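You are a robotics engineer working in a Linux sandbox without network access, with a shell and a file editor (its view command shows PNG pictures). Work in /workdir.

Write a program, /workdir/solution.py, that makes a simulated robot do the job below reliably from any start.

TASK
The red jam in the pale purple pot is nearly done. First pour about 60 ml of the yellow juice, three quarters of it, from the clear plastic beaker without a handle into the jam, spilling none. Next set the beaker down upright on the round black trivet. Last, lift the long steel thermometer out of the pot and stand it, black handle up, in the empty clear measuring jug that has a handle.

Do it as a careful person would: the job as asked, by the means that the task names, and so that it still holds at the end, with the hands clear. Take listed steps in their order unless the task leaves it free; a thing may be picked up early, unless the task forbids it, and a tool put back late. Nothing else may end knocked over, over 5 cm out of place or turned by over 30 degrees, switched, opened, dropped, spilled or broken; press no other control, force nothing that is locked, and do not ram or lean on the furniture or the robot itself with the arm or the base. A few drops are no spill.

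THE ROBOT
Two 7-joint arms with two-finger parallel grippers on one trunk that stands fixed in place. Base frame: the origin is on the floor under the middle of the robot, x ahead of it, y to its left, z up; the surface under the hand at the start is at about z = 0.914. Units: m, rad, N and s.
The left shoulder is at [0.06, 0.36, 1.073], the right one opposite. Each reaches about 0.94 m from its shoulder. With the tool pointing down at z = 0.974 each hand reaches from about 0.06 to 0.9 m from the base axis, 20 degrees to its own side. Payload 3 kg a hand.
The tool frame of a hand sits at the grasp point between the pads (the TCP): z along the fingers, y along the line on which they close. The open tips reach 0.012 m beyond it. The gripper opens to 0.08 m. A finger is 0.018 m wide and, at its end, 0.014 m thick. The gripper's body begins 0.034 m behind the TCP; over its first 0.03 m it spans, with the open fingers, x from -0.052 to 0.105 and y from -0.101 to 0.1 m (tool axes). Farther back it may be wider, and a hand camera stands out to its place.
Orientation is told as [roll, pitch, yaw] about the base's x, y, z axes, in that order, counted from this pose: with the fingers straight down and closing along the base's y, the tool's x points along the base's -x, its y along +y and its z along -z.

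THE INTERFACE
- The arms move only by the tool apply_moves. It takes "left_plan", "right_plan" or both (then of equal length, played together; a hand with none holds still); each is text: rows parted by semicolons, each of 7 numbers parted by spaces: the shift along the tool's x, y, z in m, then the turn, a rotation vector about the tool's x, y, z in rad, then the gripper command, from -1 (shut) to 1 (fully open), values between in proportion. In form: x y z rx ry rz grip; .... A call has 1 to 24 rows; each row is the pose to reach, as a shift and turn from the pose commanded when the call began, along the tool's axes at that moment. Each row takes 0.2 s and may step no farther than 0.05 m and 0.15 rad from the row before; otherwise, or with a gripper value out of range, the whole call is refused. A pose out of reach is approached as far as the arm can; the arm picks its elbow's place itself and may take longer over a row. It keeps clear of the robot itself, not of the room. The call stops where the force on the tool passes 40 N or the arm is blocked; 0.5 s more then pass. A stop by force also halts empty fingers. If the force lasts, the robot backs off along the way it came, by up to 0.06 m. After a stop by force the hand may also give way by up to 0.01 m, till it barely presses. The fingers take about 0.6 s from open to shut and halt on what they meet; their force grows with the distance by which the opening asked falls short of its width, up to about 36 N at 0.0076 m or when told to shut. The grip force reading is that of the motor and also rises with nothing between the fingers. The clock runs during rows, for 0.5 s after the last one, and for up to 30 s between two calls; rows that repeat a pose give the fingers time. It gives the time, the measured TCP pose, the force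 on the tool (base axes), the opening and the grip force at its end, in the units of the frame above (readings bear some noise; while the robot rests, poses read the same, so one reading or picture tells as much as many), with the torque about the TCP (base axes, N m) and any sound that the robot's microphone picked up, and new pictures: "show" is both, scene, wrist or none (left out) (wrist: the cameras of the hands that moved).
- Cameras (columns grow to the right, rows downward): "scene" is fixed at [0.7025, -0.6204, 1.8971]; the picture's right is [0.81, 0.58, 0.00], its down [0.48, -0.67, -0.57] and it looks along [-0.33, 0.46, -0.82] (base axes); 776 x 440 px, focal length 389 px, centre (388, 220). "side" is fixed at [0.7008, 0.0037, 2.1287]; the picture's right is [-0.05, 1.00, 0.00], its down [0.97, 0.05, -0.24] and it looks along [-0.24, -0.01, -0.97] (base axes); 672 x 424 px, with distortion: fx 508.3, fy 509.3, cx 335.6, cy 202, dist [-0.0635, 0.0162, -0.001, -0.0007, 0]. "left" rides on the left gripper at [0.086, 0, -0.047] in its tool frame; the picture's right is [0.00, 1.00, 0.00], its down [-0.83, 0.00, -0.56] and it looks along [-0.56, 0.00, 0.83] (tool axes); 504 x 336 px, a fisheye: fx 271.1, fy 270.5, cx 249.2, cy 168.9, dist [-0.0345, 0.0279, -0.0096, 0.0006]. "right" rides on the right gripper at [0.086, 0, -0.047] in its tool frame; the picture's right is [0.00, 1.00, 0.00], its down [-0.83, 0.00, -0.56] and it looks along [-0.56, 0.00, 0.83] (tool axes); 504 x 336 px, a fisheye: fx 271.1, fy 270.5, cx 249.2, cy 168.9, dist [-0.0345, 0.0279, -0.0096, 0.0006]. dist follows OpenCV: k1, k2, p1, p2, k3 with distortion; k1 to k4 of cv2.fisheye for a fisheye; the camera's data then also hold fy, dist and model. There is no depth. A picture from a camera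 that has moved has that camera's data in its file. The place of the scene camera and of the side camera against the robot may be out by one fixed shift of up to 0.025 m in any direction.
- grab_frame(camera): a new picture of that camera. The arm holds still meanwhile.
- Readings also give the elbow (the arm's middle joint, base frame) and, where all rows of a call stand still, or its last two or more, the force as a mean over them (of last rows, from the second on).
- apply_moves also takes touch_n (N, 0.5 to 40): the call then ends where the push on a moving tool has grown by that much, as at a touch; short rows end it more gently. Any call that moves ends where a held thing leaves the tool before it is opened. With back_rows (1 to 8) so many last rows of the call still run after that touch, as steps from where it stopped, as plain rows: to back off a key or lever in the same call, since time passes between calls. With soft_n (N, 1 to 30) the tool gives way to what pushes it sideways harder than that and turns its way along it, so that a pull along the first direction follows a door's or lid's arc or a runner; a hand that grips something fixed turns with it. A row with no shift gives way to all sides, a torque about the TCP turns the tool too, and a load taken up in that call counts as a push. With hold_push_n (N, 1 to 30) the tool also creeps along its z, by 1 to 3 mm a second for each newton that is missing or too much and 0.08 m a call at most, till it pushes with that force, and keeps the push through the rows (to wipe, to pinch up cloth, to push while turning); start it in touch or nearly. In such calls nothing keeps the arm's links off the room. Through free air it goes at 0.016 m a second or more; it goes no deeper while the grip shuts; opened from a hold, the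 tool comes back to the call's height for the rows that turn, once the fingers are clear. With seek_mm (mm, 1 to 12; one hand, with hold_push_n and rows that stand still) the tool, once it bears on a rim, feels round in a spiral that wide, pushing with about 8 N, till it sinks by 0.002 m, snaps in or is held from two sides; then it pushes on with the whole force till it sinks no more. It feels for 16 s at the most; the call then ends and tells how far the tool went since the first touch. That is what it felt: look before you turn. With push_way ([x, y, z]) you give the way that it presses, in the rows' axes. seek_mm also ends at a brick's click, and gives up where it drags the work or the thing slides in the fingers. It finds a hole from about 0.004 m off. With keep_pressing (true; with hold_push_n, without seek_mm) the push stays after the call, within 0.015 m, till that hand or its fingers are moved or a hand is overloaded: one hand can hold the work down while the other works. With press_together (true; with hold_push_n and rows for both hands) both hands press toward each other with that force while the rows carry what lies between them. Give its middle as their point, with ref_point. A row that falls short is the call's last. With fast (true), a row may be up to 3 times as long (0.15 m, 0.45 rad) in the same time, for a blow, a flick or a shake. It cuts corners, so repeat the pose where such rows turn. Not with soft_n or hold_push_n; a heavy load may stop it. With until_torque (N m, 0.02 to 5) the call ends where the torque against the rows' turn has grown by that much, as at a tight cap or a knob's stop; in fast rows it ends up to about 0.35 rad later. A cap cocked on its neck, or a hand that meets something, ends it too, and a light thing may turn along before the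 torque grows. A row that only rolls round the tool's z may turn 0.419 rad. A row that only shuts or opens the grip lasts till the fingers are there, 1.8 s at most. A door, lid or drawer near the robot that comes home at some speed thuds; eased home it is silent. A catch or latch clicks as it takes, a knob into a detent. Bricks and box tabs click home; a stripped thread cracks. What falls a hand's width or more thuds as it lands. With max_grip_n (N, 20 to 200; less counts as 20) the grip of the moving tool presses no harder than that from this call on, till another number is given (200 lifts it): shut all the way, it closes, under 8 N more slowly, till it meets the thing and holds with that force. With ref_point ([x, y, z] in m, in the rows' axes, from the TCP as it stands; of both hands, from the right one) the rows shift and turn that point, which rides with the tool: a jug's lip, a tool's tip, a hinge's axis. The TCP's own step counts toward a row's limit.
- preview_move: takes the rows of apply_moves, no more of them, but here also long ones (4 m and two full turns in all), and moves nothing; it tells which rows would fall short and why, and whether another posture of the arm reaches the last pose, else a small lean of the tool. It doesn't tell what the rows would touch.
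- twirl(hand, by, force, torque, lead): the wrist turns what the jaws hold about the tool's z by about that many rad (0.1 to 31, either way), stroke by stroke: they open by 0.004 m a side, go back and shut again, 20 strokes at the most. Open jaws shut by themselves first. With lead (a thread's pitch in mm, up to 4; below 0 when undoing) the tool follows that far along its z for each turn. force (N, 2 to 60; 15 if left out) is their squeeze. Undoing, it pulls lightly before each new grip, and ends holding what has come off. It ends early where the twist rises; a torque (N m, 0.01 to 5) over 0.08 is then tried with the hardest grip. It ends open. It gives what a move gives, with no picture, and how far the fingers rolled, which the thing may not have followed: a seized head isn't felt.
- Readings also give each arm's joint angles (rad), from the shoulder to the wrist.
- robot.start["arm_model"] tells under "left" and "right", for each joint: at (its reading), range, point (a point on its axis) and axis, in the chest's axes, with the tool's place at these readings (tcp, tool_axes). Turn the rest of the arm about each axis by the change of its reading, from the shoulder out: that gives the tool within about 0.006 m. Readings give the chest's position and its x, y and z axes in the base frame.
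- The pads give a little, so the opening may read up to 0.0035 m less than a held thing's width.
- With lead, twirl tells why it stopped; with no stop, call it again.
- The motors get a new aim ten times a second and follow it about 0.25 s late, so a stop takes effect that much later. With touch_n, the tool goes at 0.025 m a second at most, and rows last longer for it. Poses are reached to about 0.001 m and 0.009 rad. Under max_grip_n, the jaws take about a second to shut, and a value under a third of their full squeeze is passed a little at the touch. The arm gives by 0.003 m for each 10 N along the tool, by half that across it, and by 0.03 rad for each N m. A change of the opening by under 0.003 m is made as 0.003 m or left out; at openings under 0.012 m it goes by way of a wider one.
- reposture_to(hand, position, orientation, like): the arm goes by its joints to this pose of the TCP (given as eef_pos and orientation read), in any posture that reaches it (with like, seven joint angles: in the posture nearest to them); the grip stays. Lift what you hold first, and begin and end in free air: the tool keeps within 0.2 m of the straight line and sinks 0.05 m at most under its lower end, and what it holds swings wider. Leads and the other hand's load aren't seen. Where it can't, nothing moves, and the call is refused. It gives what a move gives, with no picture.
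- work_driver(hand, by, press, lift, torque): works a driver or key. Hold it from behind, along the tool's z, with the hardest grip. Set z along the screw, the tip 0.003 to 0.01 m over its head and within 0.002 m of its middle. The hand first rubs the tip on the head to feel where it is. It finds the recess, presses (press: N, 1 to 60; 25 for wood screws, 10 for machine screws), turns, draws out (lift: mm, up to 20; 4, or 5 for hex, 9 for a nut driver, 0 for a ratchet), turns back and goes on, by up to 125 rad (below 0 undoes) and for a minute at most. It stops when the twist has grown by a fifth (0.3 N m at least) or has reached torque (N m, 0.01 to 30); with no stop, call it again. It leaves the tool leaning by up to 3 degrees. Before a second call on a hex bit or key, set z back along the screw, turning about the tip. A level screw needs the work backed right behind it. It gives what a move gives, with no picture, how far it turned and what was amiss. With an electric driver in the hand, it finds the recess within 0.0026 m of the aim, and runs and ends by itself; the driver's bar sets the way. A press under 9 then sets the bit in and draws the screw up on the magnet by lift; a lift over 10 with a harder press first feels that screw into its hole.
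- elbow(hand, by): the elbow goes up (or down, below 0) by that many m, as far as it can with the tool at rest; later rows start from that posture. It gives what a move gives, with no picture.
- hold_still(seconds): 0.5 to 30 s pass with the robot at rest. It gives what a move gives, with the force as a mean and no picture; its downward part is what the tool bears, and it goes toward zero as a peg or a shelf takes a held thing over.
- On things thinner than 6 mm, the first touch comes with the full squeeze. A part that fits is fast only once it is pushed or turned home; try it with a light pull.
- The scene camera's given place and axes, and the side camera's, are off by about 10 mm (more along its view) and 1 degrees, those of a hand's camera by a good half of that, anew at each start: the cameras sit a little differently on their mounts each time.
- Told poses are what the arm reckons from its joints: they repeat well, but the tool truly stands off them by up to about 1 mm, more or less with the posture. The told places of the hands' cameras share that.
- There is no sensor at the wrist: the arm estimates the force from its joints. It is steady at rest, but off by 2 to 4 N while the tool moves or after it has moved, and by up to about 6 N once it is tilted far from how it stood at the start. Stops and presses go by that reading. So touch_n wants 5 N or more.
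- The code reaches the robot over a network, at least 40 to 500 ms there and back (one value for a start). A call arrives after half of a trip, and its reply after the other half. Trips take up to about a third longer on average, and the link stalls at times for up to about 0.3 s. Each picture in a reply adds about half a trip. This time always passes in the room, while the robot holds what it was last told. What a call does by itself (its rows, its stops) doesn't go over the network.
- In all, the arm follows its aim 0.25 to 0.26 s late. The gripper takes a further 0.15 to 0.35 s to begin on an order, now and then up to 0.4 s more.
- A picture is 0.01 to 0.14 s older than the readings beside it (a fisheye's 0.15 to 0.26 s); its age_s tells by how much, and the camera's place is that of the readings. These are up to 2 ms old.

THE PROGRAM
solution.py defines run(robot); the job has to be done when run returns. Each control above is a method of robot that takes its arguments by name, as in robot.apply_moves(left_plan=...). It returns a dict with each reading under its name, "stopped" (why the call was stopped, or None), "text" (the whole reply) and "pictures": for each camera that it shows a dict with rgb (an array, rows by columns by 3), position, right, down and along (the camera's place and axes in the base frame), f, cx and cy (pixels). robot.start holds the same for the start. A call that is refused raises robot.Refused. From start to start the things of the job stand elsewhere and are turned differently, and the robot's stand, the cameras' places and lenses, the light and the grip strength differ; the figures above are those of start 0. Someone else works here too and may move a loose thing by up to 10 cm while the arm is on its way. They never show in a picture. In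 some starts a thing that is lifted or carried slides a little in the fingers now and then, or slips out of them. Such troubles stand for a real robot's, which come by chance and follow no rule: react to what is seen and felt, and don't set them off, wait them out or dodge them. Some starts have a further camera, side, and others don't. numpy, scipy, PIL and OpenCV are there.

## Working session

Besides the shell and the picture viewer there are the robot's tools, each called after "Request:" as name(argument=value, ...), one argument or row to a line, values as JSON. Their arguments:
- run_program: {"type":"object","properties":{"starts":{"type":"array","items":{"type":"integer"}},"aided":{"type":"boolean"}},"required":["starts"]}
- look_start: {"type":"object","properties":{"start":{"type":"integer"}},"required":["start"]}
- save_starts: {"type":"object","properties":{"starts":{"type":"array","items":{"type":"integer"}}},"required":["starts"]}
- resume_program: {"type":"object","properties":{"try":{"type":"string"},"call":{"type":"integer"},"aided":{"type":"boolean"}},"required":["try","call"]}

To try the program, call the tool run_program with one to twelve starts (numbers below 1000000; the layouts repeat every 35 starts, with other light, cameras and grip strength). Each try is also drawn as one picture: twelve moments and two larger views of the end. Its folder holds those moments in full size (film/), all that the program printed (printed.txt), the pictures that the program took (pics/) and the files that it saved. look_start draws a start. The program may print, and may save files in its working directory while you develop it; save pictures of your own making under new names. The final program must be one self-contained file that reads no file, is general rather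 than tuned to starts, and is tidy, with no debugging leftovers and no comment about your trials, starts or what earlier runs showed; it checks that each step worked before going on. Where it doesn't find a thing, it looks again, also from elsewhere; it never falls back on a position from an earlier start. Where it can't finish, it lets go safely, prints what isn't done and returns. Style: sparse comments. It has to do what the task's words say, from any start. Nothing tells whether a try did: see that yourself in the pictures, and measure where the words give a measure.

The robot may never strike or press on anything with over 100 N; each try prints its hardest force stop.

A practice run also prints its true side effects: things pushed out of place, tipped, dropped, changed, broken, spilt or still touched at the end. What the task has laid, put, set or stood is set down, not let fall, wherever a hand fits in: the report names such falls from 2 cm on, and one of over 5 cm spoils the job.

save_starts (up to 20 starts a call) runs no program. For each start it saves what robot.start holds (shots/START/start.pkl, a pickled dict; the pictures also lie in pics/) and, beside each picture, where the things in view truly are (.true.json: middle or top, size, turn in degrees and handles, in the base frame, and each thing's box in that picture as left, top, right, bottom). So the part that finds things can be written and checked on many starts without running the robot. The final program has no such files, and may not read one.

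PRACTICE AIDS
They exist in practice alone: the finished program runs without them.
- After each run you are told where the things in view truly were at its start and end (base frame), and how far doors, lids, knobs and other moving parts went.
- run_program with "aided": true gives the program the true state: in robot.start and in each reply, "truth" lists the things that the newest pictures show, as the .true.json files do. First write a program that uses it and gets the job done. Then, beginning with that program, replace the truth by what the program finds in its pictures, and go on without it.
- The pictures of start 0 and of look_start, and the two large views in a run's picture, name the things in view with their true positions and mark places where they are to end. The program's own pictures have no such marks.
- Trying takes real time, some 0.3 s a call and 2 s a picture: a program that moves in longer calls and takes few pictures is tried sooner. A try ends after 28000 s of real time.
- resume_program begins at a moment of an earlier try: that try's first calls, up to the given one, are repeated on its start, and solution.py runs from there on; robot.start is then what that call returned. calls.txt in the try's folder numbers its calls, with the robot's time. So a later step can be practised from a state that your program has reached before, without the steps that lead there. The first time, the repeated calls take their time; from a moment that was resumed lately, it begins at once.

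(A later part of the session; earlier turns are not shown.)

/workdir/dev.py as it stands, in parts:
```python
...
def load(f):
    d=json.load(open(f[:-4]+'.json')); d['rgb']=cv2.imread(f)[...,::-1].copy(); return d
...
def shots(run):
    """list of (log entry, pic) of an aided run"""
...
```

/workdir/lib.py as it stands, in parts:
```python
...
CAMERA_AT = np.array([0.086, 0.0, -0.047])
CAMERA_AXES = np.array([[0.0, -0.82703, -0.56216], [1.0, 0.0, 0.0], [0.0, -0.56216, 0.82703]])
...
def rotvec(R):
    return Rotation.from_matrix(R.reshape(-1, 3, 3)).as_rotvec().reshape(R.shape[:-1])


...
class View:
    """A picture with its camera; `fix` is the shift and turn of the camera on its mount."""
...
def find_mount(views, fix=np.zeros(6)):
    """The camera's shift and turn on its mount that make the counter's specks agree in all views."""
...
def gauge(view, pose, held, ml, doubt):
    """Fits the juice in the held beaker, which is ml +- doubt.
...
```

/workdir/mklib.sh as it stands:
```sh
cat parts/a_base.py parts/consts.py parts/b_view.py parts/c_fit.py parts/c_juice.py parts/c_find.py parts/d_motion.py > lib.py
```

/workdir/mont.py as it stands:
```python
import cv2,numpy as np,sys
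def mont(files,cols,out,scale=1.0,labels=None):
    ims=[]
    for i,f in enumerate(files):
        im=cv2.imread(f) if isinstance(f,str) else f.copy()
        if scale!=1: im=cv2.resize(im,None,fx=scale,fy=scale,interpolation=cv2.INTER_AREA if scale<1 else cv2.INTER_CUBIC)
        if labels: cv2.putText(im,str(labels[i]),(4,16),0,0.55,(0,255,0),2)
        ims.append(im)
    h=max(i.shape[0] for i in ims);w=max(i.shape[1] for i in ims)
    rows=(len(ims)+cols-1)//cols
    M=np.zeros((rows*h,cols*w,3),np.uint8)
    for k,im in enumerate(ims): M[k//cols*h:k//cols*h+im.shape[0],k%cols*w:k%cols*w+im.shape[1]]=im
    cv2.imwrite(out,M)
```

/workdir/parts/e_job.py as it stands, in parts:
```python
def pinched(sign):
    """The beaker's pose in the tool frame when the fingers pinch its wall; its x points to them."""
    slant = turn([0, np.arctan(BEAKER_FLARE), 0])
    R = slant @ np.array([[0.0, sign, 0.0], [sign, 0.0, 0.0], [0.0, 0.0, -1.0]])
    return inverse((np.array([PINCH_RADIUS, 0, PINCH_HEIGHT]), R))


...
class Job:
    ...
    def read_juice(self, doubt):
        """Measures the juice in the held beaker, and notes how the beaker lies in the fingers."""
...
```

View /workdir/v/m.png

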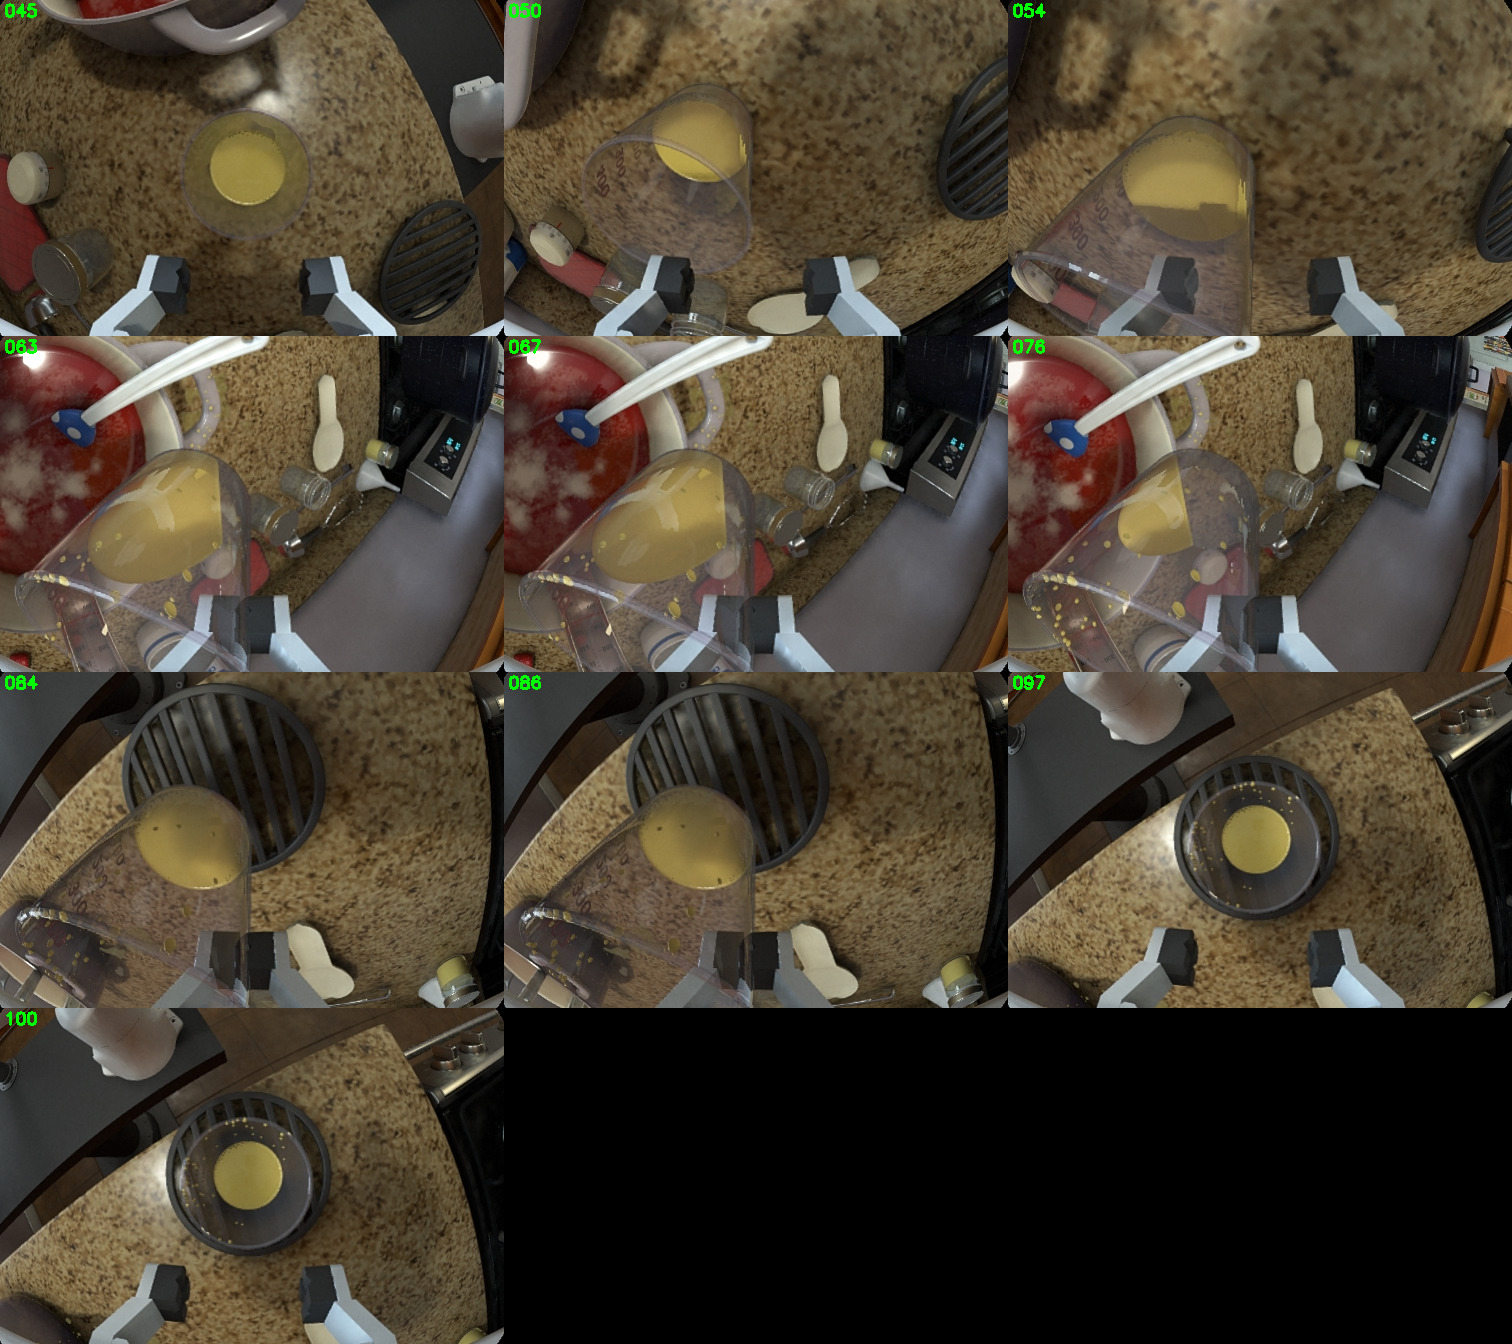

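View /workdir/runs/038_start2015/film.png

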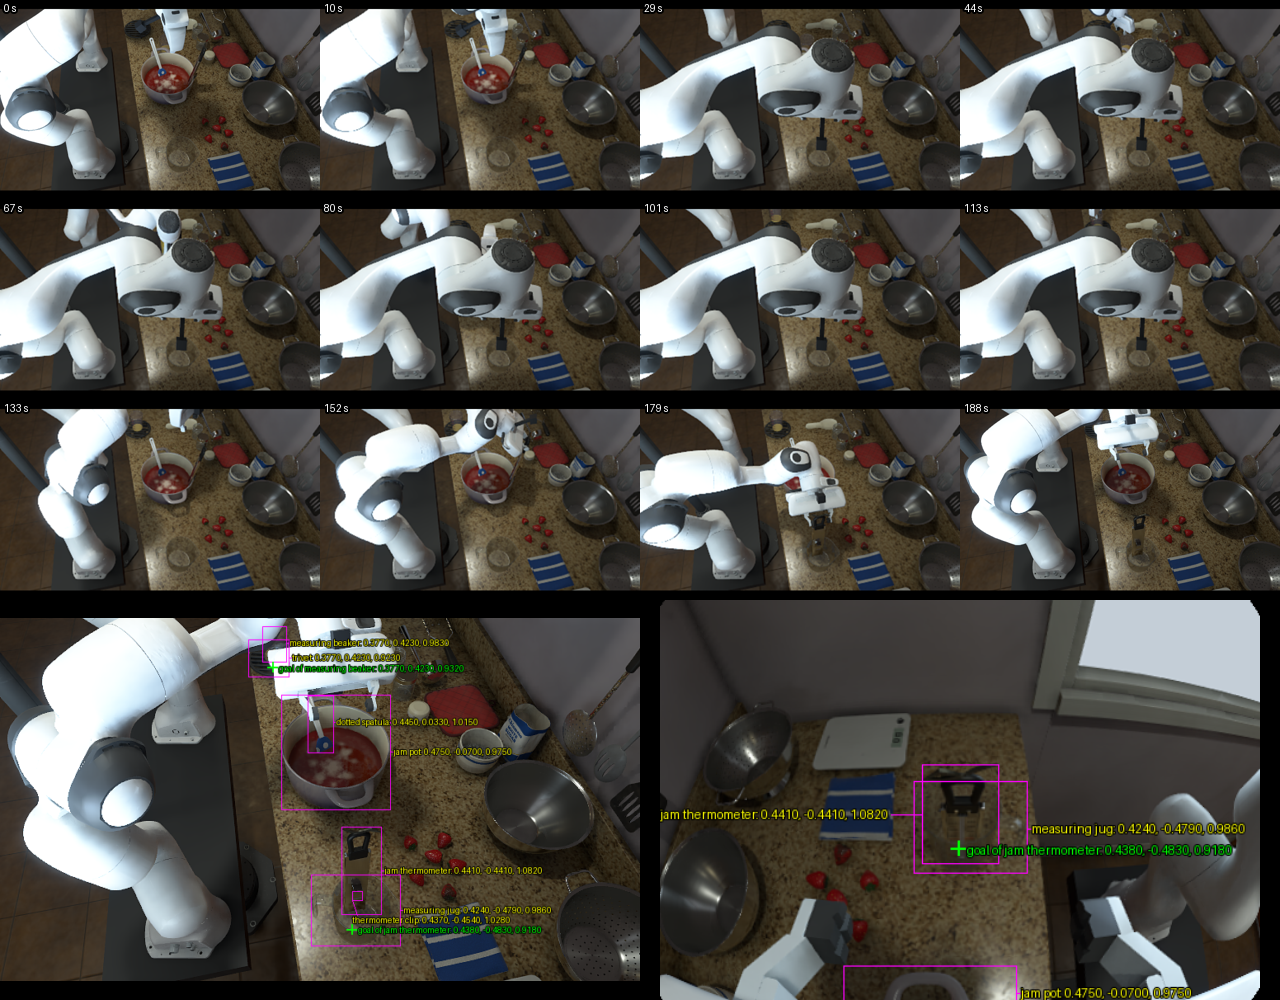

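```bash
cd /workdir && cat parts/harness.py | cut -c1-220; cat parts/hook_lift2.py; cat build_dev.sh; cat dev.py; cat runs/038_start2015/pics/063_left.json
```

```text
# ---- dev harness ----
import json, traceback, time
_run = run
def run(robot):
    G = globals(); LOG = []; T = {}; J = {}; out = []
    def say(*a): print(*a, end="; ")
    def note(r):
        for t in r.get("truth", []) or []:
            old = T.setdefault(t["name"], {})
            if t["name"] in ("trivet", "measuring jug", "jam pot") or (t["name"] == "measuring beaker" and not J.get("took")):
                if "centre" in t and "centre" in old and np.linalg.norm(np.subtract(t["centre"], old["centre"])) > 0.008:
                    say("MOVED", t["name"], np.round(np.subtract(t["centre"], old["centre"]), 3), where())
            old.update(t)
    def where():
        return "/".join([f.name for f in traceback.extract_stack() if hasattr(Job, f.name) and f.name[0] != "_"])
    grab = robot.grab_frame
    def grab_frame(camera):
        r = grab(camera=camera); note(r)
        arm = getattr(J["job"], camera, None) or J["job"].left
        LOG.append(dict(tag=where(), side=camera, t=arm.reply["t"], p=arm.at.tolist(), R=arm.axes.tolist(), q=arm.joints.tolist(), width=arm.width, fix=arm.fix.tolist(),
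                        held=[h.tolist() for h in arm.held] if arm.held else None, truth=json.loads(json.dumps(T))))
        json.dump(LOG, open("log.json", "w"))
        t = T.get("measuring beaker" if camera == "left" else "jam thermometer")
        if arm.held and t and any(x["name"] == t["name"] for x in r.get("truth", [])):
            c = arm.axes.T @ (t["centre"] - arm.at)
            if camera in J and np.linalg.norm(c - J[camera]) > 0.0025:
                say("SLID", np.round((c - J[camera]) * 1000).astype(int))
            J[camera] = c
        return r
    robot.grab_frame = grab_frame
    moves = robot.apply_moves
    def apply_moves(**k):
        try: r = moves(**k)
        except robot.Refused as e: say("REFUSED", where(), str(e)[:40]); raise
        if r["stopped"] and not (where().endswith("lower") and "changed by" in r["stopped"]) or "heard" in r["text"] or "out of reach" in r["text"]:
            say("STOP", where(), round(r["t"], 1), str(r["stopped"])[:70], r["text"][r["text"].find("heard"):][:30] if "heard" in r["text"] else "", "oor" * ("out of reach" in r["text"]))
        return r
    robot.apply_moves = apply_moves
    init = Job.__init__
    def __init__(self, robot): init(self, robot); J["job"] = self
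    Job.__init__ = __init__
    def wrap_(owner, name, show):
        f = getattr(owner, name) if owner else G[name]
        def g(*a, **k):
            try: r = f(*a, **k)
            except Exception as e:
                say("EXC", name, type(e).__name__, str(e)[:60]); raise
            s = show(r, *a, **k)
            if s: say(s)
            return r
        if owner: setattr(owner, name, g)
        else: G[name] = g
    names = dict(pot="jam pot", beaker="measuring beaker", trivet="trivet", jug="measuring jug")
    def searched(r, self, views, near=None, lowest=0):
        t = T.get(names[self.name]); e = ""
        if t: e = "(%d)" % round(1000 * apart(r[0], t.get("top", t.get("centre"))))
        return "%s%.2f%s" % (self.name[0], r[1], e)
    wrap_(Round, "search", searched)
    wrap_(None, "gauge", lambda r, v, pose, held, *g: "ml %.1f %.2f z%d s%d" % (r[0], r[2], round(1000 * (r[1][0] - held[0])[2]), round(rotvec(r[1][1] @ held[1].T)[1] / DEG)))
    wrap_(None, "fit_handle", lambda r, *a: "loop %s" % np.round(r[1], 1) if "find_leaning" not in [f.name for f in traceback.extract_stack()] else None)
    wrap_(None, "find_leaning", lambda r, *a: "leaning %s %d/%d (%d)" % (np.round(r[1], 1), round(np.arccos(r[0][1][2, 2]) / DEG), T["jam thermometer"]["tilt"], 1000 * np.linalg.norm(r[0][0] - T["jam thermometer"]["centr
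    wrap_(Job, "over_pot", lambda r, self: "in%d" % round(r[1] / DEG))
    wrap_(None, "find_clipped", lambda r, *a: "clip %d %.1f" % (round(bearing(r[0][1][:, 1]) / DEG), r[1]))
    def held_(r, self, held, balls):
        if "read_juice" not in where(): J[self.side] = held[0] + held[1] @ ([0, 0, .051] if self.side == "left" else [-.004, .0058, 0])
    wrap_(Arm, "hold", held_)
    def took(r, self): J["took"] = True; return "w%.1f t%d\n" % (self.left.width * 1000, self.left.reply["t"])
    wrap_(Job, "take_beaker", took)
    wrap_(None, "flat_place", lambda r, felt: "%.1f>%.0f" % (1000 * felt[-1][1], r / DEG))
    wrap_(Job, "take_thermometer", lambda r, self: "w%.1f t%d" % (self.right.width * 1000, self.right.reply["t"]))
    wrap_(Job, "lower", lambda r, self, arm, pose, *a: "down %s %.0f" % (r, 1000 * (arm.at[2] - pose[0][2])))
    wrap_(Job, "pour", lambda r, self: "poured %.1f t%d\n" % (self.start - self.juice, self.left.reply["t"]))
    wrap_(Arm, "choose", lambda r, *a, **k: None)
    elbow = robot.elbow
    def elbow_(hand, by):
        q = getattr(J["job"], hand).joints; r = elbow(hand=hand, by=by)
        say("elbow", np.round(q[:3], 1), np.round(r[hand + "_joint angles"][:3], 1), np.round(np.subtract(r[hand + "_eef_pos"], getattr(J["job"], hand).at) * 1000), r["stopped"]); return r
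    robot.elbow = elbow_
    note(robot.start)
    if "HOOK" in G: HOOK(G, J, T)
    try: _run(robot)
    except SystemExit: pass
    print("end t", round(max(J["job"].left.reply["t"], J["job"].right.reply["t"])))

GRIP, HEIGHT, FLAT, CYCLES = 200, 0.077, True, 30
def HOOK(G, J, T):
    J["took"] = True
    G["PINCH_HEIGHT"] = HEIGHT; G["PINCH_RADIUS"] = 0.0393 + (HEIGHT - .077) * .085
    def truth(arm):
        r = arm.robot.grab_frame(camera="left")
        return [x for x in r["truth"] if x["name"] == "measuring beaker"][0]
    def shut(arm):
        arm.grip = -1.0
        arm.read(arm.robot.apply_moves(**arm.rows([(arm.p, arm.R)]), max_grip_n=GRIP))
    def pour(self):
        arm, beaker = self.left, self.beaker
        held, ways = pinched(arm.sign), np.arange(0, 360, 15) * DEG
        arm.jaws(PINCH_GAP)
        grasps = [chained((beaker.place, turn(UP * way)), inverse(held)) for way in ways]
        options = [[(p - 0.06 * R[:, 2], R), (p, R), (p + UP * 0.06, R)] for p, R in grasps]
        i = arm.travel(options, 0.3 * np.maximum(np.cos(ways), 0), near=("beaker",)); way = ways[i]
        arm.go(*options[i][1], step=.01); print()
        for k in range(CYCLES):
            t = truth(arm)
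            if t["tilt"] > 20: print("fell"); break
            place = at_height(t["centre"], TOP)
            def grasp(a): return chained((place, turn(UP * (way + a * DEG))), inverse(held))
            ph = np.degrees(bearing(grasp(0)[1][:, 1])) - t["yaw"]
            a0 = np.degrees(wrap(np.radians(14 * (12.86 - ph)))) / 14
            for a in (a0, a0 + 2, a0 - 2, a0) if FLAT else (a0 + np.random.uniform(-13, 13),):
                arm.jaws(.02); arm.go(*grasp(a), step=.005); shut(arm)
                if arm.width < .00335: break
            w0 = arm.width; f0 = arm.reply["left_finger_force"]
            base = arm.p.copy(); arm.held = held
            try:
                arm.go(base + UP * .06, step=.012); arm.go(base + [-.05, .05, .2]); arm.go(base + UP * .06)
            except Slipped: print(k, "slipped out"); break
            arm.held = None; t = truth(arm); arm.held = held
            c = np.round(1000 * (arm.axes.T @ (t["centre"] - arm.at) - held[0] - held[1] @ [0, 0, .051])).astype(int)
            if k == 0: print("force", f0, c)
            if abs(c[2]) > 1 or t["tilt"] > 0: print("%d: w%.1f>%.1f" % (k, w0 * 1000, arm.width * 1000), *c, "%d°" % t["tilt"], end=" | ")
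            LOWER(self, arm, (base, arm.R), .025, .02)
            arm.release(.02)
        raise SystemExit
    Job.pour = pour
LOWER = Job.lower
sh mklib.sh; cat lib.py parts/e_job.py parts/harness.py $1 > solution.py
import glob,json,cv2,numpy as np,os
from mont import mont
def load(f):
    d=json.load(open(f[:-4]+'.json')); d['rgb']=cv2.imread(f)[...,::-1].copy(); return d
def pics(run,cam):
    r=glob.glob(f'runs/{run}*')[0]
    return [load(f) for f in sorted(glob.glob(f'{r}/pics/*_{cam}.png'))]
def canvas(v,s=3): return cv2.resize(v.rgb[...,::-1],None,fx=s,fy=s,interpolation=cv2.INTER_CUBIC)
def dots(im,v,P,s=3,col=(0,255,0),r=1):
    for u in v.project(np.asarray(P).reshape(-1,3)):
        cv2.circle(im,(int(round((u[0]+.5)*s-.5)),int(round((u[1]+.5)*s-.5))),r,col,-1)
def crop(im,v,P,half,s=3):
    u=(v.project(P)*s).astype(int); im=cv2.copyMakeBorder(im,half,half,half,half,0)
    u=np.clip(u,0,[v.w*s,v.h*s])
    return im[u[1]:u[1]+2*half,u[0]:u[0]+2*half]
def shots(run):
    """list of (log entry, pic) of an aided run"""
    r=glob.glob(f'runs/{run}')[0]
    f=glob.glob(f'{r}/**/log.json',recursive=True)[0]
    L=json.load(open(f))
    fs=sorted(x for x in glob.glob(f'{r}/pics/*.png') if not os.path.basename(x).startswith('000_'))
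    assert len(fs)==len(L),(len(fs),len(L))
    for e,f in zip(L,fs): e['file']=f; e['p']=np.array(e['p']); e['R']=np.array(e['R'])
    return L
def tagged(run,*tags): return [e for e in shots(run) if e['tag'] in tags]
def inhand(run):
    for e in shots(run):
        if e.get('held'):
            n='measuring beaker' if e['side']=='left' else 'jam thermometer'
            t=e['truth'].get(n)
            if not t: continue
            h=[np.array(x) for x in e['held']]
            c=h[0]+h[1]@([0,0,.051] if e['side']=='left' else [-.004,.0058,0])
            ax=e['R']@h[1][:,2]
            print(e['tag'][-30:],round(e['t']),'w%.1f'%(e['width']*1000),'true-held',np.round((e['R'].T@(np.array(t['centre'])-e['p'])-c)*1000,1),'tilt',t['tilt'],round(np.degrees(np.arccos(ax[2])),1))
{"position": [0.4024, -0.004, 1.2293], "right": [0.1993, 0.7409, 0.6413], "down": [0.7077, -0.5615, 0.4288], "along": [0.6778, 0.3683, -0.6363], "f": 271.1, "cx": 249.2, "cy": 168.9, "fy": 270.5, "dist": [-0.0345, 0.0279, -0.0096, 0.0006], "model": "fisheye", "age_s": 0.199}
```

```bash
cd /workdir && sh mklib.sh && cat lib.py parts/e_job.py > v/sol.py && cat > t43.py <<'EOF'
import sys,glob,re
sys.path.insert(0,'v')
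from sol import *
from dev import load
def toolpose(pic):
    A=Rotation.from_matrix(np.stack([pic['right'],pic['down'],pic['along']],1)).as_matrix()
    R=A@CAMERA_AXES.T
    return np.array(pic['position'])-R@CAMERA_AT,R
for r in sorted(sum([glob.glob(p) for p in sys.argv[1:]],[])):
    fs=sorted(glob.glob(r+'/pics/*_left.png'))[1:]
    pics=[load(f) for f in fs]
    fix=find_mount([View(p) for p in pics[:4]])
    out=[]
    for f,p in zip(fs[7:],pics[7:]):
        pose=toolpose(p); h=pinched(1)
        lean=np.degrees(np.arccos((pose[1]@h[1])[2,2]))
        if 43<lean<55:
            ml,held,share=gauge(View(p,fix),pose,h,80 if lean<48 else 20,20)
            out.append('%s %.0f° ml%.1f %.2f z%.0f s%.0f'%(f[-12:-9],lean,ml,share,1000*(held[0]-h[0])[2],np.degrees(rotvec(held[1]@h[1].T)[1])))
    print(r[-4:],' | '.join(out),flush=True)
EOF
python3 t43.py 'runs/037_*' 'runs/038_*'
```

```text
2000 064 45° ml80.9 0.86 z-1 s-1 | 068 45° ml81.2 0.83 z-1 s-1 | 078 52° ml21.0 0.88 z-1 s-1
2001 071 45° ml80.5 0.76 z-0 s-1 | 076 45° ml80.7 0.85 z0 s-1 | 085 52° ml19.9 0.85 z-0 s-1
2002 072 45° ml82.7 0.59 z0 s-1 | 077 45° ml82.8 0.67 z0 s-1 | 086 52° ml22.7 0.71 z1 s-2
2003 072 45° ml80.1 0.59 z-1 s-0 | 077 45° ml80.2 0.65 z-1 s-0 | 086 52° ml19.1 0.79 z-1 s-1
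2004 073 45° ml80.2 0.79 z-0 s1 | 078 45° ml79.8 0.82 z-1 s1 | 087 52° ml19.6 0.64 z-0 s-0
2005 068 45° ml80.4 0.91 z7 s-0 | 072 45° ml80.5 0.86 z7 s-0 | 081 52° ml20.7 0.77 z7 s-1
2006 076 45° ml84.2 0.67 z-0 s-3 | 081 45° ml81.5 0.71 z-2 s-1 | 090 52° ml19.6 0.52 z-2 s-0
2007 073 45° ml80.8 0.64 z0 s-1 | 078 45° ml80.7 0.71 z0 s-1 | 088 52° ml18.1 0.74 z-0 s-0
2008 073 45° ml81.3 0.86 z1 s-0 | 078 45° ml81.1 0.80 z0 s-0 | 088 52° ml18.2 0.86 z-0 s-0
2009 064 45° ml81.6 0.74 z0 s-1 | 069 45° ml81.2 0.88 z0 s-1 | 079 52° ml19.8 0.79 z-0 s-1
2010 073 45° ml77.2 0.71 z-1 s0 | 077 45° ml77.7 0.74 z-1 s0 | 086 52° ml18.2 0.76 z-1 s-0
2011 070 45° ml79.2 0.68 z-1 s-0 | 075 45° ml78.3 0.73 z-1 s0 | 084 52° ml19.1 0.67 z-1 s0
2012 068 45° ml79.9 0.71 z-1 s-1 | 072 45° ml79.5 0.71 z-1 s-1 | 081 52° ml20.7 0.64 z-1 s-1
2013 076 45° ml79.8 0.73 z-0 s-0 | 080 45° ml79.3 0.70 z-0 s0 | 088 52° ml18.7 0.83 z0 s-1
2014 072 45° ml81.7 0.77 z1 s-1 | 076 45° ml81.5 0.88 z1 s-1 | 086 52° ml19.7 0.80 z1 s-0
2015 063 45° ml76.5 0.74 z5 s-2 | 067 45° ml76.5 0.77 z5 s-2 | 076 52° ml18.3 0.74 z5 s-2/workdir/t43.py:16: RuntimeWarning: invalid value encountered in arccos
  lean=np.degrees(np.arccos((pose[1]@h[1])[2,2]))
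```

```bash
cd /workdir
cat t42.py; for r in runs/031* runs/032* runs/033*; do echo $r; cut -c1-700 $r/printed.txt | tail -n +2; done
cat > parts/hook_seat.py <<'EOF'

def HOOK(G, J, T):
    def widths(owner, name):
        f = getattr(owner, name)
        def g(self, *a, **k):
            r = f(self, *a, **k)
            if self.side == "left" and (self.held or self.width < .01):
                t = T["measuring beaker"]
                print("[%s t%.1f w%r f%.1f]" % (name, self.reply["t"], self.width, self.reply["left_finger_force"]), end=" ")
            return r
        setattr(owner, name, g)
    widths(Arm, "jaws"); widths(Arm, "follow"); widths(Arm, "rest")
    def measure_out(self, spout):
        self.read_juice(20)
        self.left.held = None
        raise SystemExit
    Job.measure_out = measure_out
EOF
sh build_dev.sh parts/hook_seat.py
```

```text
import glob,json,re,numpy as np,cv2
D=[]
for f in sorted(glob.glob('runs/0[123]*/log.json')):
    try: t=open(f.replace('log.json','printed.txt')).read()
    except: continue
    m=re.search(r'(?:shut t\d+ w|; w)(\d\.\d) ',t)
    L=json.load(open(f))
    E=[e for e in L if e['tag'].endswith('take_beaker')]
    if not m or len(E)<2: continue
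    e=E[1]; b=e['truth'].get('measuring beaker')
    if not b or e['p'][2]>1.0: continue
    R=np.array(e['R']); y=R[:,1]
    az=np.degrees(np.arctan2(y[1],y[0]))
    c=R.T@(np.array(b['centre'])-e['p'])
    D.append((az-b['yaw'],float(m.group(1)),c[0]*1000,c[1]*1000,f[5:-9]))
a=np.array([d[:4] for d in D]); print(len(a))
for N in range(6,41):
    for corr in (0,1):
        th=np.radians(a[:,0]+corr*np.degrees(a[:,2]/39))*N
        A=np.c_[np.ones(len(a)),np.cos(th),np.sin(th)]
        r=a[:,1]-A@np.linalg.lstsq(A,a[:,1],rcond=None)[0]
        if r.std()<.5: print(N,corr,r.std().round(2))
import pickle; pickle.dump(D,open('v/D.pkl','wb'))
runs/031_start0
MOVED measuring beaker [ 0.    0.   -0.06] attempt/pour; 3.0 shut w3.0 0 0 0 0° | MOVED measuring beaker [0.   0.   0.06] attempt/pour;  w3.0 0 0 0 0° | MOVED measuring beaker [-0.05   0.05   0.141] attempt/pour;  w3.0 0 0 -1 0° | MOVED measuring beaker [ 0.05  -0.05  -0.141] attempt/pour;  w3.0 0 0 1 0° | down True -0; 
MOVED measuring beaker [ 0.001  0.    -0.06 ] attempt/pour; 3.0 shut w3.0 -1 0 0 0° | MOVED measuring beaker [ 0.    -0.001  0.057] attempt/pour;  w2.7 0 0 3 0° | MOVED measuring beaker [-0.05   0.051  0.139] attempt/pour;  w2.7 0 0 4 0° | MOVED measuring beaker [ 0.05  -0.051 -0.14 ] attempt/pour;  w2.7 0 0 4 0° | down True 4; 
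MOVED measuring beaker [ 0.     0.    -0.056] attempt/pour; 3.0 shut w3.0 0 -1 0 0° | MOVED measuring beaker [0.   0.   0.06] attempt/pour;  w3.0 -1 0 0 0° | MOVED measuring beaker [-0.05  0.05  0.14] attempt/pour;  w3.0 0 0 0 0° | MOVED measuring beaker [ 0.05  -0.05  -0.141] attempt/pour;  w3.0 0 0 1 0° | down True 0; 
MOVED measuring beaker [ 0.001  0.    -0.059] attempt/pour; 3.0 shut w3.0 0 0 0 0° | MOVED measuring beaker [-0.001  0.     0.06 ] attempt/pour;  w3.0 0 0 0 0° | MOVED measuring beaker [-0.05  0.05  0.14] attempt/pour;  w3.0 1 -1 0 0° | MOVED measuring beaker [ 0.051 -0.05  -0.14 ] attempt/pour;  w3.0 0 0 0 0° | down True 0; 
MOVED measuring beaker [ 0.     0.001 -0.06 ] attempt/pour; 2.7 shut w2.7 0 0 0 0° | MOVED measuring beaker [0.   0.   0.06] attempt/pour;  w2.7 -1 0 0 0° | MOVED measuring beaker [-0.05  0.05  0.14] attempt/pour;  w2.7 0 0 0 0° | MOVED measuring beaker [ 0.05  -0.051 -0.14 ] attempt/pour;  w2.7 0 0 0 0° | down True 0; 
MOVED measuring beaker [ 0.    0.   -0.06] attempt/pour; 2.7 shut w2.7 -1 0 0 0° | MOVED measuring beaker [0.   0.   0.06] attempt/pour;  w2.7 -1 -1 0 0° | MOVED measuring beaker [-0.05  0.05  0.14] attempt/pour;  w2.7 0 0 0 0° | MOVED measuring beaker [ 0.049 -0.049 -0.14 ] attempt/pour;  w2.7 0 0 0 0° | down True -0; 
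MOVED measuring beaker [ 0.001  0.    -0.06 ] attempt/pour; 2.7 shut w2.7 0 0 0 0° | MOVED measuring beaker [ 0.    -0.001  0.06 ] attempt/pour;  w2.7 0 0 0 0° | MOVED measuring beaker [-0.05  0.05  0.14] attempt/pour;  w2.7 0 0 0 0° | MOVED measuring beaker [ 0.05 -0.05 -0.14] attempt/pour;  w2.7 0 -1 0 0° | down True 0; 
end t 195
runs/031_start174
MOVED measuring beaker [ 0.    0.   -0.06] attempt/pour; 2.8 shut w2.8 0 0 0 0° | MOVED measuring beaker [0.   0.   0.06] attempt/pour;  w2.8 0 1 0 0° | MOVED measuring beaker [-0.049  0.049  0.14 ] attempt/pour;  w2.8 -1 0 0 0° | MOVED measuring beaker [ 0.049 -0.05  -0.141] attempt/pour;  w2.8 0 1 0 0° | down True -0; 
MOVED measuring beaker [ 0.     0.    -0.059] attempt/pour; 2.9 shut w2.9 -1 1 0 0° | MOVED measuring beaker [0.001 0.    0.06 ] attempt/pour;  w2.9 -1 0 -1 0° | MOVED measuring beaker [-0.049  0.05   0.138] attempt/pour;  w2.8 -2 0 2 2° | MOVED measuring beaker [ 0.05  -0.05  -0.141] attempt/pour;  w2.8 -2 1 3 3° | down True 3; 
MOVED measuring beaker [-0.001  0.001 -0.057] attempt/pour; 2.8 shut w2.8 -1 0 0 0° | MOVED measuring beaker [0.    0.001 0.06 ] attempt/pour;  w2.8 -1 1 0 0° | MOVED measuring beaker [-0.049  0.049  0.14 ] attempt/pour;  w2.8 -1 0 0 0° | MOVED measuring beaker [ 0.049 -0.05  -0.14 ] attempt/pour;  w2.8 0 1 -1 0° | down True -0; 
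MOVED measuring beaker [ 0.    0.   -0.06] attempt/pour; 2.8 shut w2.8 0 0 0 0° | MOVED measuring beaker [0.    0.001 0.057] attempt/pour;  w2.8 -1 1 3 0° | MOVED measuring beaker [-0.048  0.05   0.14 ] attempt/pour;  w2.8 -1 0 3 0° | MOVED measuring beaker [ 0.049 -0.05  -0.141] attempt/pour;  w2.8 -1 0 3 0° | down True 3; 
MOVED measuring beaker [ 0.     0.    -0.056] attempt/pour; 2.9 shut w2.9 0 0 0 0° | MOVED measuring beaker [0.   0.   0.06] attempt/pour;  w2.9 0 0 0 0° | MOVED measuring beaker [-0.05   0.05   0.141] attempt/pour;  w2.8 -1 1 -1 1° | MOVED measuring beaker [ 0.05  -0.049 -0.141] attempt/pour;  w2.8 -1 1 0 1° | down True 0; 
MOVED measuring beaker [ 0.001  0.    -0.06 ] attempt/pour; 2.9 shut w2.9 0 0 0 0° | MOVED measuring beaker [0.    0.001 0.06 ] attempt/pour;  w2.9 0 1 0 0° | MOVED measuring beaker [-0.05   0.049  0.14 ] attempt/pour;  w2.9 0 0 0 0° | MOVED measuring beaker [ 0.05 -0.05 -0.14] attempt/pour;  w2.9 -1 1 0 0° | down True 1; 
MOVED measuring beaker [ 0.001  0.001 -0.06 ] attempt/pour; 3.1 shut w3.1 -1 0 0 0° | MOVED measuring beaker [ 0.    -0.001  0.06 ] attempt/pour;  w3.1 -1 0 0 0° | MOVED measuring beaker [-0.051  0.05   0.14 ] attempt/pour;  w3.1 0 1 0 0° | MOVED measuring beaker [ 0.05  -0.049 -0.14 ] attempt/pour;  w3.1 0 1 0 0° | down True -1; 
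end t 240
runs/032_start0
force 21.5 [-1  0  0]
3: w3.0>2.7 -1 0 10 0° | 5: w3.0>3.0 0 0 3 0° | 6: w3.0>2.7 -2 0 14 1° | STOP attempt/pour 205.5 stopped in row 9 (left hand): the held thing left the tool; the comman  ; 8: w3.0>3.0 0 -1 4 1° | 11: w3.0>3.0 1 0 8 2° | 12: w3.0>2.7 0 0 12 1° | 15: w3.0>2.7 0 0 21 0° | 17: w3.0>2.7 0 0 15 1° | 21: w3.0>3.0 0 0 0 1° | 25: w3.0>3.0 0 0 3 0° | 29: w3.0>3.0 -1 0 3 0° | end t 631
runs/032_start174
force 21.5 [-1  1 11]
0: w3.1>2.9 -1 1 11 1° | 6: w2.9>2.8 -1 0 12 0° | 8: w2.9>2.9 0 1 0 1° | 9: w2.9>2.9 0 0 4 1° | 10: w2.9>2.9 -1 0 3 1° | STOP attempt/pour 313.1 stopped in row 9 (left hand): the held thing left the tool; the comman  ; 11: w2.9>2.9 -1 1 6 0° | 12: w2.9>2.9 0 1 1 1° | 17: w2.9>2.9 -1 0 3 1° | 23: w2.9>2.9 -1 0 4 0° | 24: w2.9>2.9 0 1 7 2° | 25: w2.9>2.9 -1 0 -1 1° | 28: w2.9>2.9 -1 0 3 1° | end t 734
runs/033_start0
force 35.6 [-1  0  0]
1: w3.0>2.7 -1 0 0 1° | 4: w2.7>2.7 0 0 8 0° | 11: w2.7>2.7 -1 -1 4 0° | 12: w2.7>2.7 -1 0 4 1° | 14: w3.0>2.7 0 0 4 0° | 16: w3.0>2.7 -1 1 4 1° | 19: w3.0>2.7 -1 0 4 0° | 20: w2.7>2.7 0 0 2 0° | 22: w3.2>2.7 0 -1 3 0° | 23: w3.0>2.7 -1 0 4 0° | 25: w2.7>2.7 -1 0 2 0° | 29: w2.7>2.7 -1 0 3 0° | end t 598
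runs/033_start174
force 35.8 [-1  0  0]
2: w3.2>2.8 -1 1 0 1° | 5: w2.9>2.8 -1 1 0 1° | 9: w2.8>2.8 -1 0 2 0° | 10: w2.8>2.8 0 0 2 0° | 14: w2.9>2.8 0 1 1 1° | 15: w2.8>2.8 -1 0 4 0° | 17: w3.2>2.8 0 0 3 1° | 23: w3.2>2.8 0 1 0 1° | 27: w2.8>2.8 0 0 7 1° | 28: w2.8>2.8 -1 1 4 0° | end t 689
```

Request:
run_program(
  starts=[2015,2005],
  aided=true,
)

```text
start 2015: the program ran to its end; ended at 71 s after 57 calls; force stops 0; side effects: beaker tipped; beaker is still touched; picture: runs/039_start2015/film.png
truly, at the start (base frame, m): measuring beaker middle [0.524, 0.187, 0.965], turned 3.0 degrees; jam pot middle [0.475, -0.07, 0.975], turned -91.0 degrees; trivet top [0.377, 0.423, 0.932], turned 166.0 degrees; jam thermometer middle [0.606, -0.116, 1.08], turned -110.0 degrees; measuring jug top [0.438, -0.483, 0.918], turned 163.0 degrees; thermometer clip middle [0.605, -0.12, 1.024], turned to -7.7 degrees (shut -19.0, open 25.0); dotted spatula middle [0.445, 0.033, 1.015], turned 17.0 degrees
truly, at the end (base frame, m): measuring beaker middle [0.491, -0.007, 1.147], turned -34.0 degrees; jam pot middle [0.475, -0.07, 0.975], turned -91.0 degrees; trivet top [0.377, 0.423, 0.932], turned 166.0 degrees; jam thermometer middle [0.606, -0.116, 1.08], turned -110.0 degrees; measuring jug top [0.438, -0.483, 0.918], turned 163.0 degrees; dotted spatula middle [0.445, 0.033, 1.015], turned 17.0 degrees; measuring jug middle [0.424, -0.479, 0.986], turned 163.0 degrees; dial middle [0.755, 0.065, 0.962], turned to 0.0 degrees (shut 0.0, open 355.0); jar lid middle [0.745, 0.18, 0.994], turned -80.0 degrees; kitchen timer middle [0.755, 0.065, 0.931], turned -100.0 degrees; capped canning jar middle [0.745, 0.18, 0.956], turned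 -80.0 degrees; strawberry middle [0.6, -0.415, 0.929], turned 111.0 degrees; strawberry middle [0.61, -0.32, 0.929], turned -90.0 degrees; open canning jar middle [0.745, 0.28, 0.956], turned -60.0 degrees
truly, parts that move: thermometer clip turns from -19 (shut) to 25 (open) degrees: -7.7 at the start, -7.7 to -7.7 on the way, -7.7 at the end; dial turns from 0 (shut) to 355 (open) degrees: 0 at the start, 0 to 0 on the way, 0 at the end
p0.52(1); b0.35(0); t0.65(1); j0.43(0); p0.53(1); clip -21 2.2; b0.45(2); b0.40(2); b0.29(2); [jaws t51.1 w0.0032 f33.5] [follow t53.5 w0.0032 f34.5] w3.2 t53
; [follow t63.2 w0.0032 f34.3] [follow t66.6 w0.0028 f33.7] [rest t67.7 w0.0028 f33.8] p0.26(2); in10; [rest t70.4 w0.0028 f34.3] ml 80.5 0.79 z1 s-1; end t 70

start 2005: the program ran to its end; ended at 92 s after 66 calls; force stops 0; side effects: beaker tipped; beaker is still touched; picture: runs/039_start2005/film.png
truly, at the start (base frame, m): measuring beaker middle [0.616, 0.269, 0.965], turned 79.0 degrees; jam pot middle [0.415, 0.011, 0.975], turned -86.0 degrees; trivet top [0.393, 0.563, 0.932], turned 166.0 degrees; jam thermometer middle [0.549, -0.025, 1.08], turned -106.0 degrees; dotted spatula middle [0.377, 0.111, 1.015], turned 21.0 degrees; jar lid middle [0.745, 0.23, 0.994], turned -80.0 degrees; strawberry middle [0.61, -0.27, 0.929], turned -90.0 degrees; measuring jug middle [0.364, -0.351, 0.986], turned 56.0 degrees; open canning jar middle [0.745, 0.33, 0.956], turned -60.0 degrees; capped canning jar middle [0.745, 0.23, 0.956], turned -80.0 degrees; spoon rest middle [0.675, 0.45, 0.928], turned -6.0 degrees; strawberry middle [0.65, -0.32, 0.93], turned -23.0 degrees; strawberry middle [0.69, -0.286, 0.927], turned 46.0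 degrees; trivet middle [0.393, 0.563, 0.923], turned 166.0 degrees; strawberry middle [0.6, -0.365, 0.929], turned 111.0 degrees
truly, at the end (base frame, m): measuring beaker middle [0.431, 0.074, 1.147], turned 27.0 degrees; jam pot middle [0.415, 0.011, 0.975], turned -86.0 degrees; trivet top [0.393, 0.563, 0.932], turned 166.0 degrees; jam thermometer middle [0.549, -0.025, 1.08], turned -106.0 degrees; measuring jug top [0.356, -0.363, 0.918], turned 56.0 degrees; dotted spatula middle [0.377, 0.111, 1.015], turned 21.0 degrees; measuring jug middle [0.364, -0.351, 0.986], turned 56.0 degrees; jar lid middle [0.745, 0.23, 0.994], turned -80.0 degrees; dial middle [0.755, 0.115, 0.962], turned to 0.0 degrees (shut 0.0, open 355.0); kitchen timer middle [0.755, 0.115, 0.931], turned -100.0 degrees; capped canning jar middle [0.745, 0.23, 0.956], turned -80.0 degrees; strawberry middle [0.6, -0.365, 0.929], turned 111.0 degrees
truly, parts that move: dial turns from 0 (shut) to 355 (open) degrees: 0 at the start, 0 to 0 on the way, 0 at the end; thermometer clip turns from -19 (shut) to 25 (open) degrees: -7.7 at the start, -7.7 to -7.7 on the way, -7.7 at the end
p0.51(1); b0.29(1); t0.61(0); j0.24(1); p0.57(1); clip -15 2.5; b0.43(2); b0.33(1); b0.24(4); [jaws t59.8 w0.0043 f21.0] 4.3>-7; [jaws t63.5 w0.0034 f20.6] 3.4>-9; [jaws t67.2 w0.0038 f20.9] 3.8>-5; [jaws t71.0 w0.0029 f20.8] [follow t73.5 w0.0029 f20.8] w2.9 t73
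; [follow t83.9 w0.0029 f21.3] [follow t87.4 w0.0029 f20.7] [rest t88.6 w0.0029 f20.9] p0.26(1); in10; [rest t92.0 w0.0029 f20.9] ml 79.7 0.79 z-1 s0; end t 92
```

```bash
cd /workdir && python3 - <<'EOF'
import dev,cv2,numpy as np
from mont import mont
for run in ('033_start0','033_start174'):
    L=[e for e in dev.shots(run) if e['tag'].endswith('pour')]
    L=L[1::2]
    ims=[cv2.imread(e['file'])[90:336,0:300] for e in L]
    mont(ims,6,'v/m_%s.png'%run[9:],0.85,['%d w%.1f'%(k,e['width']*1000) for k,e in enumerate(L)])
EOF
```

```text
(no output)
```

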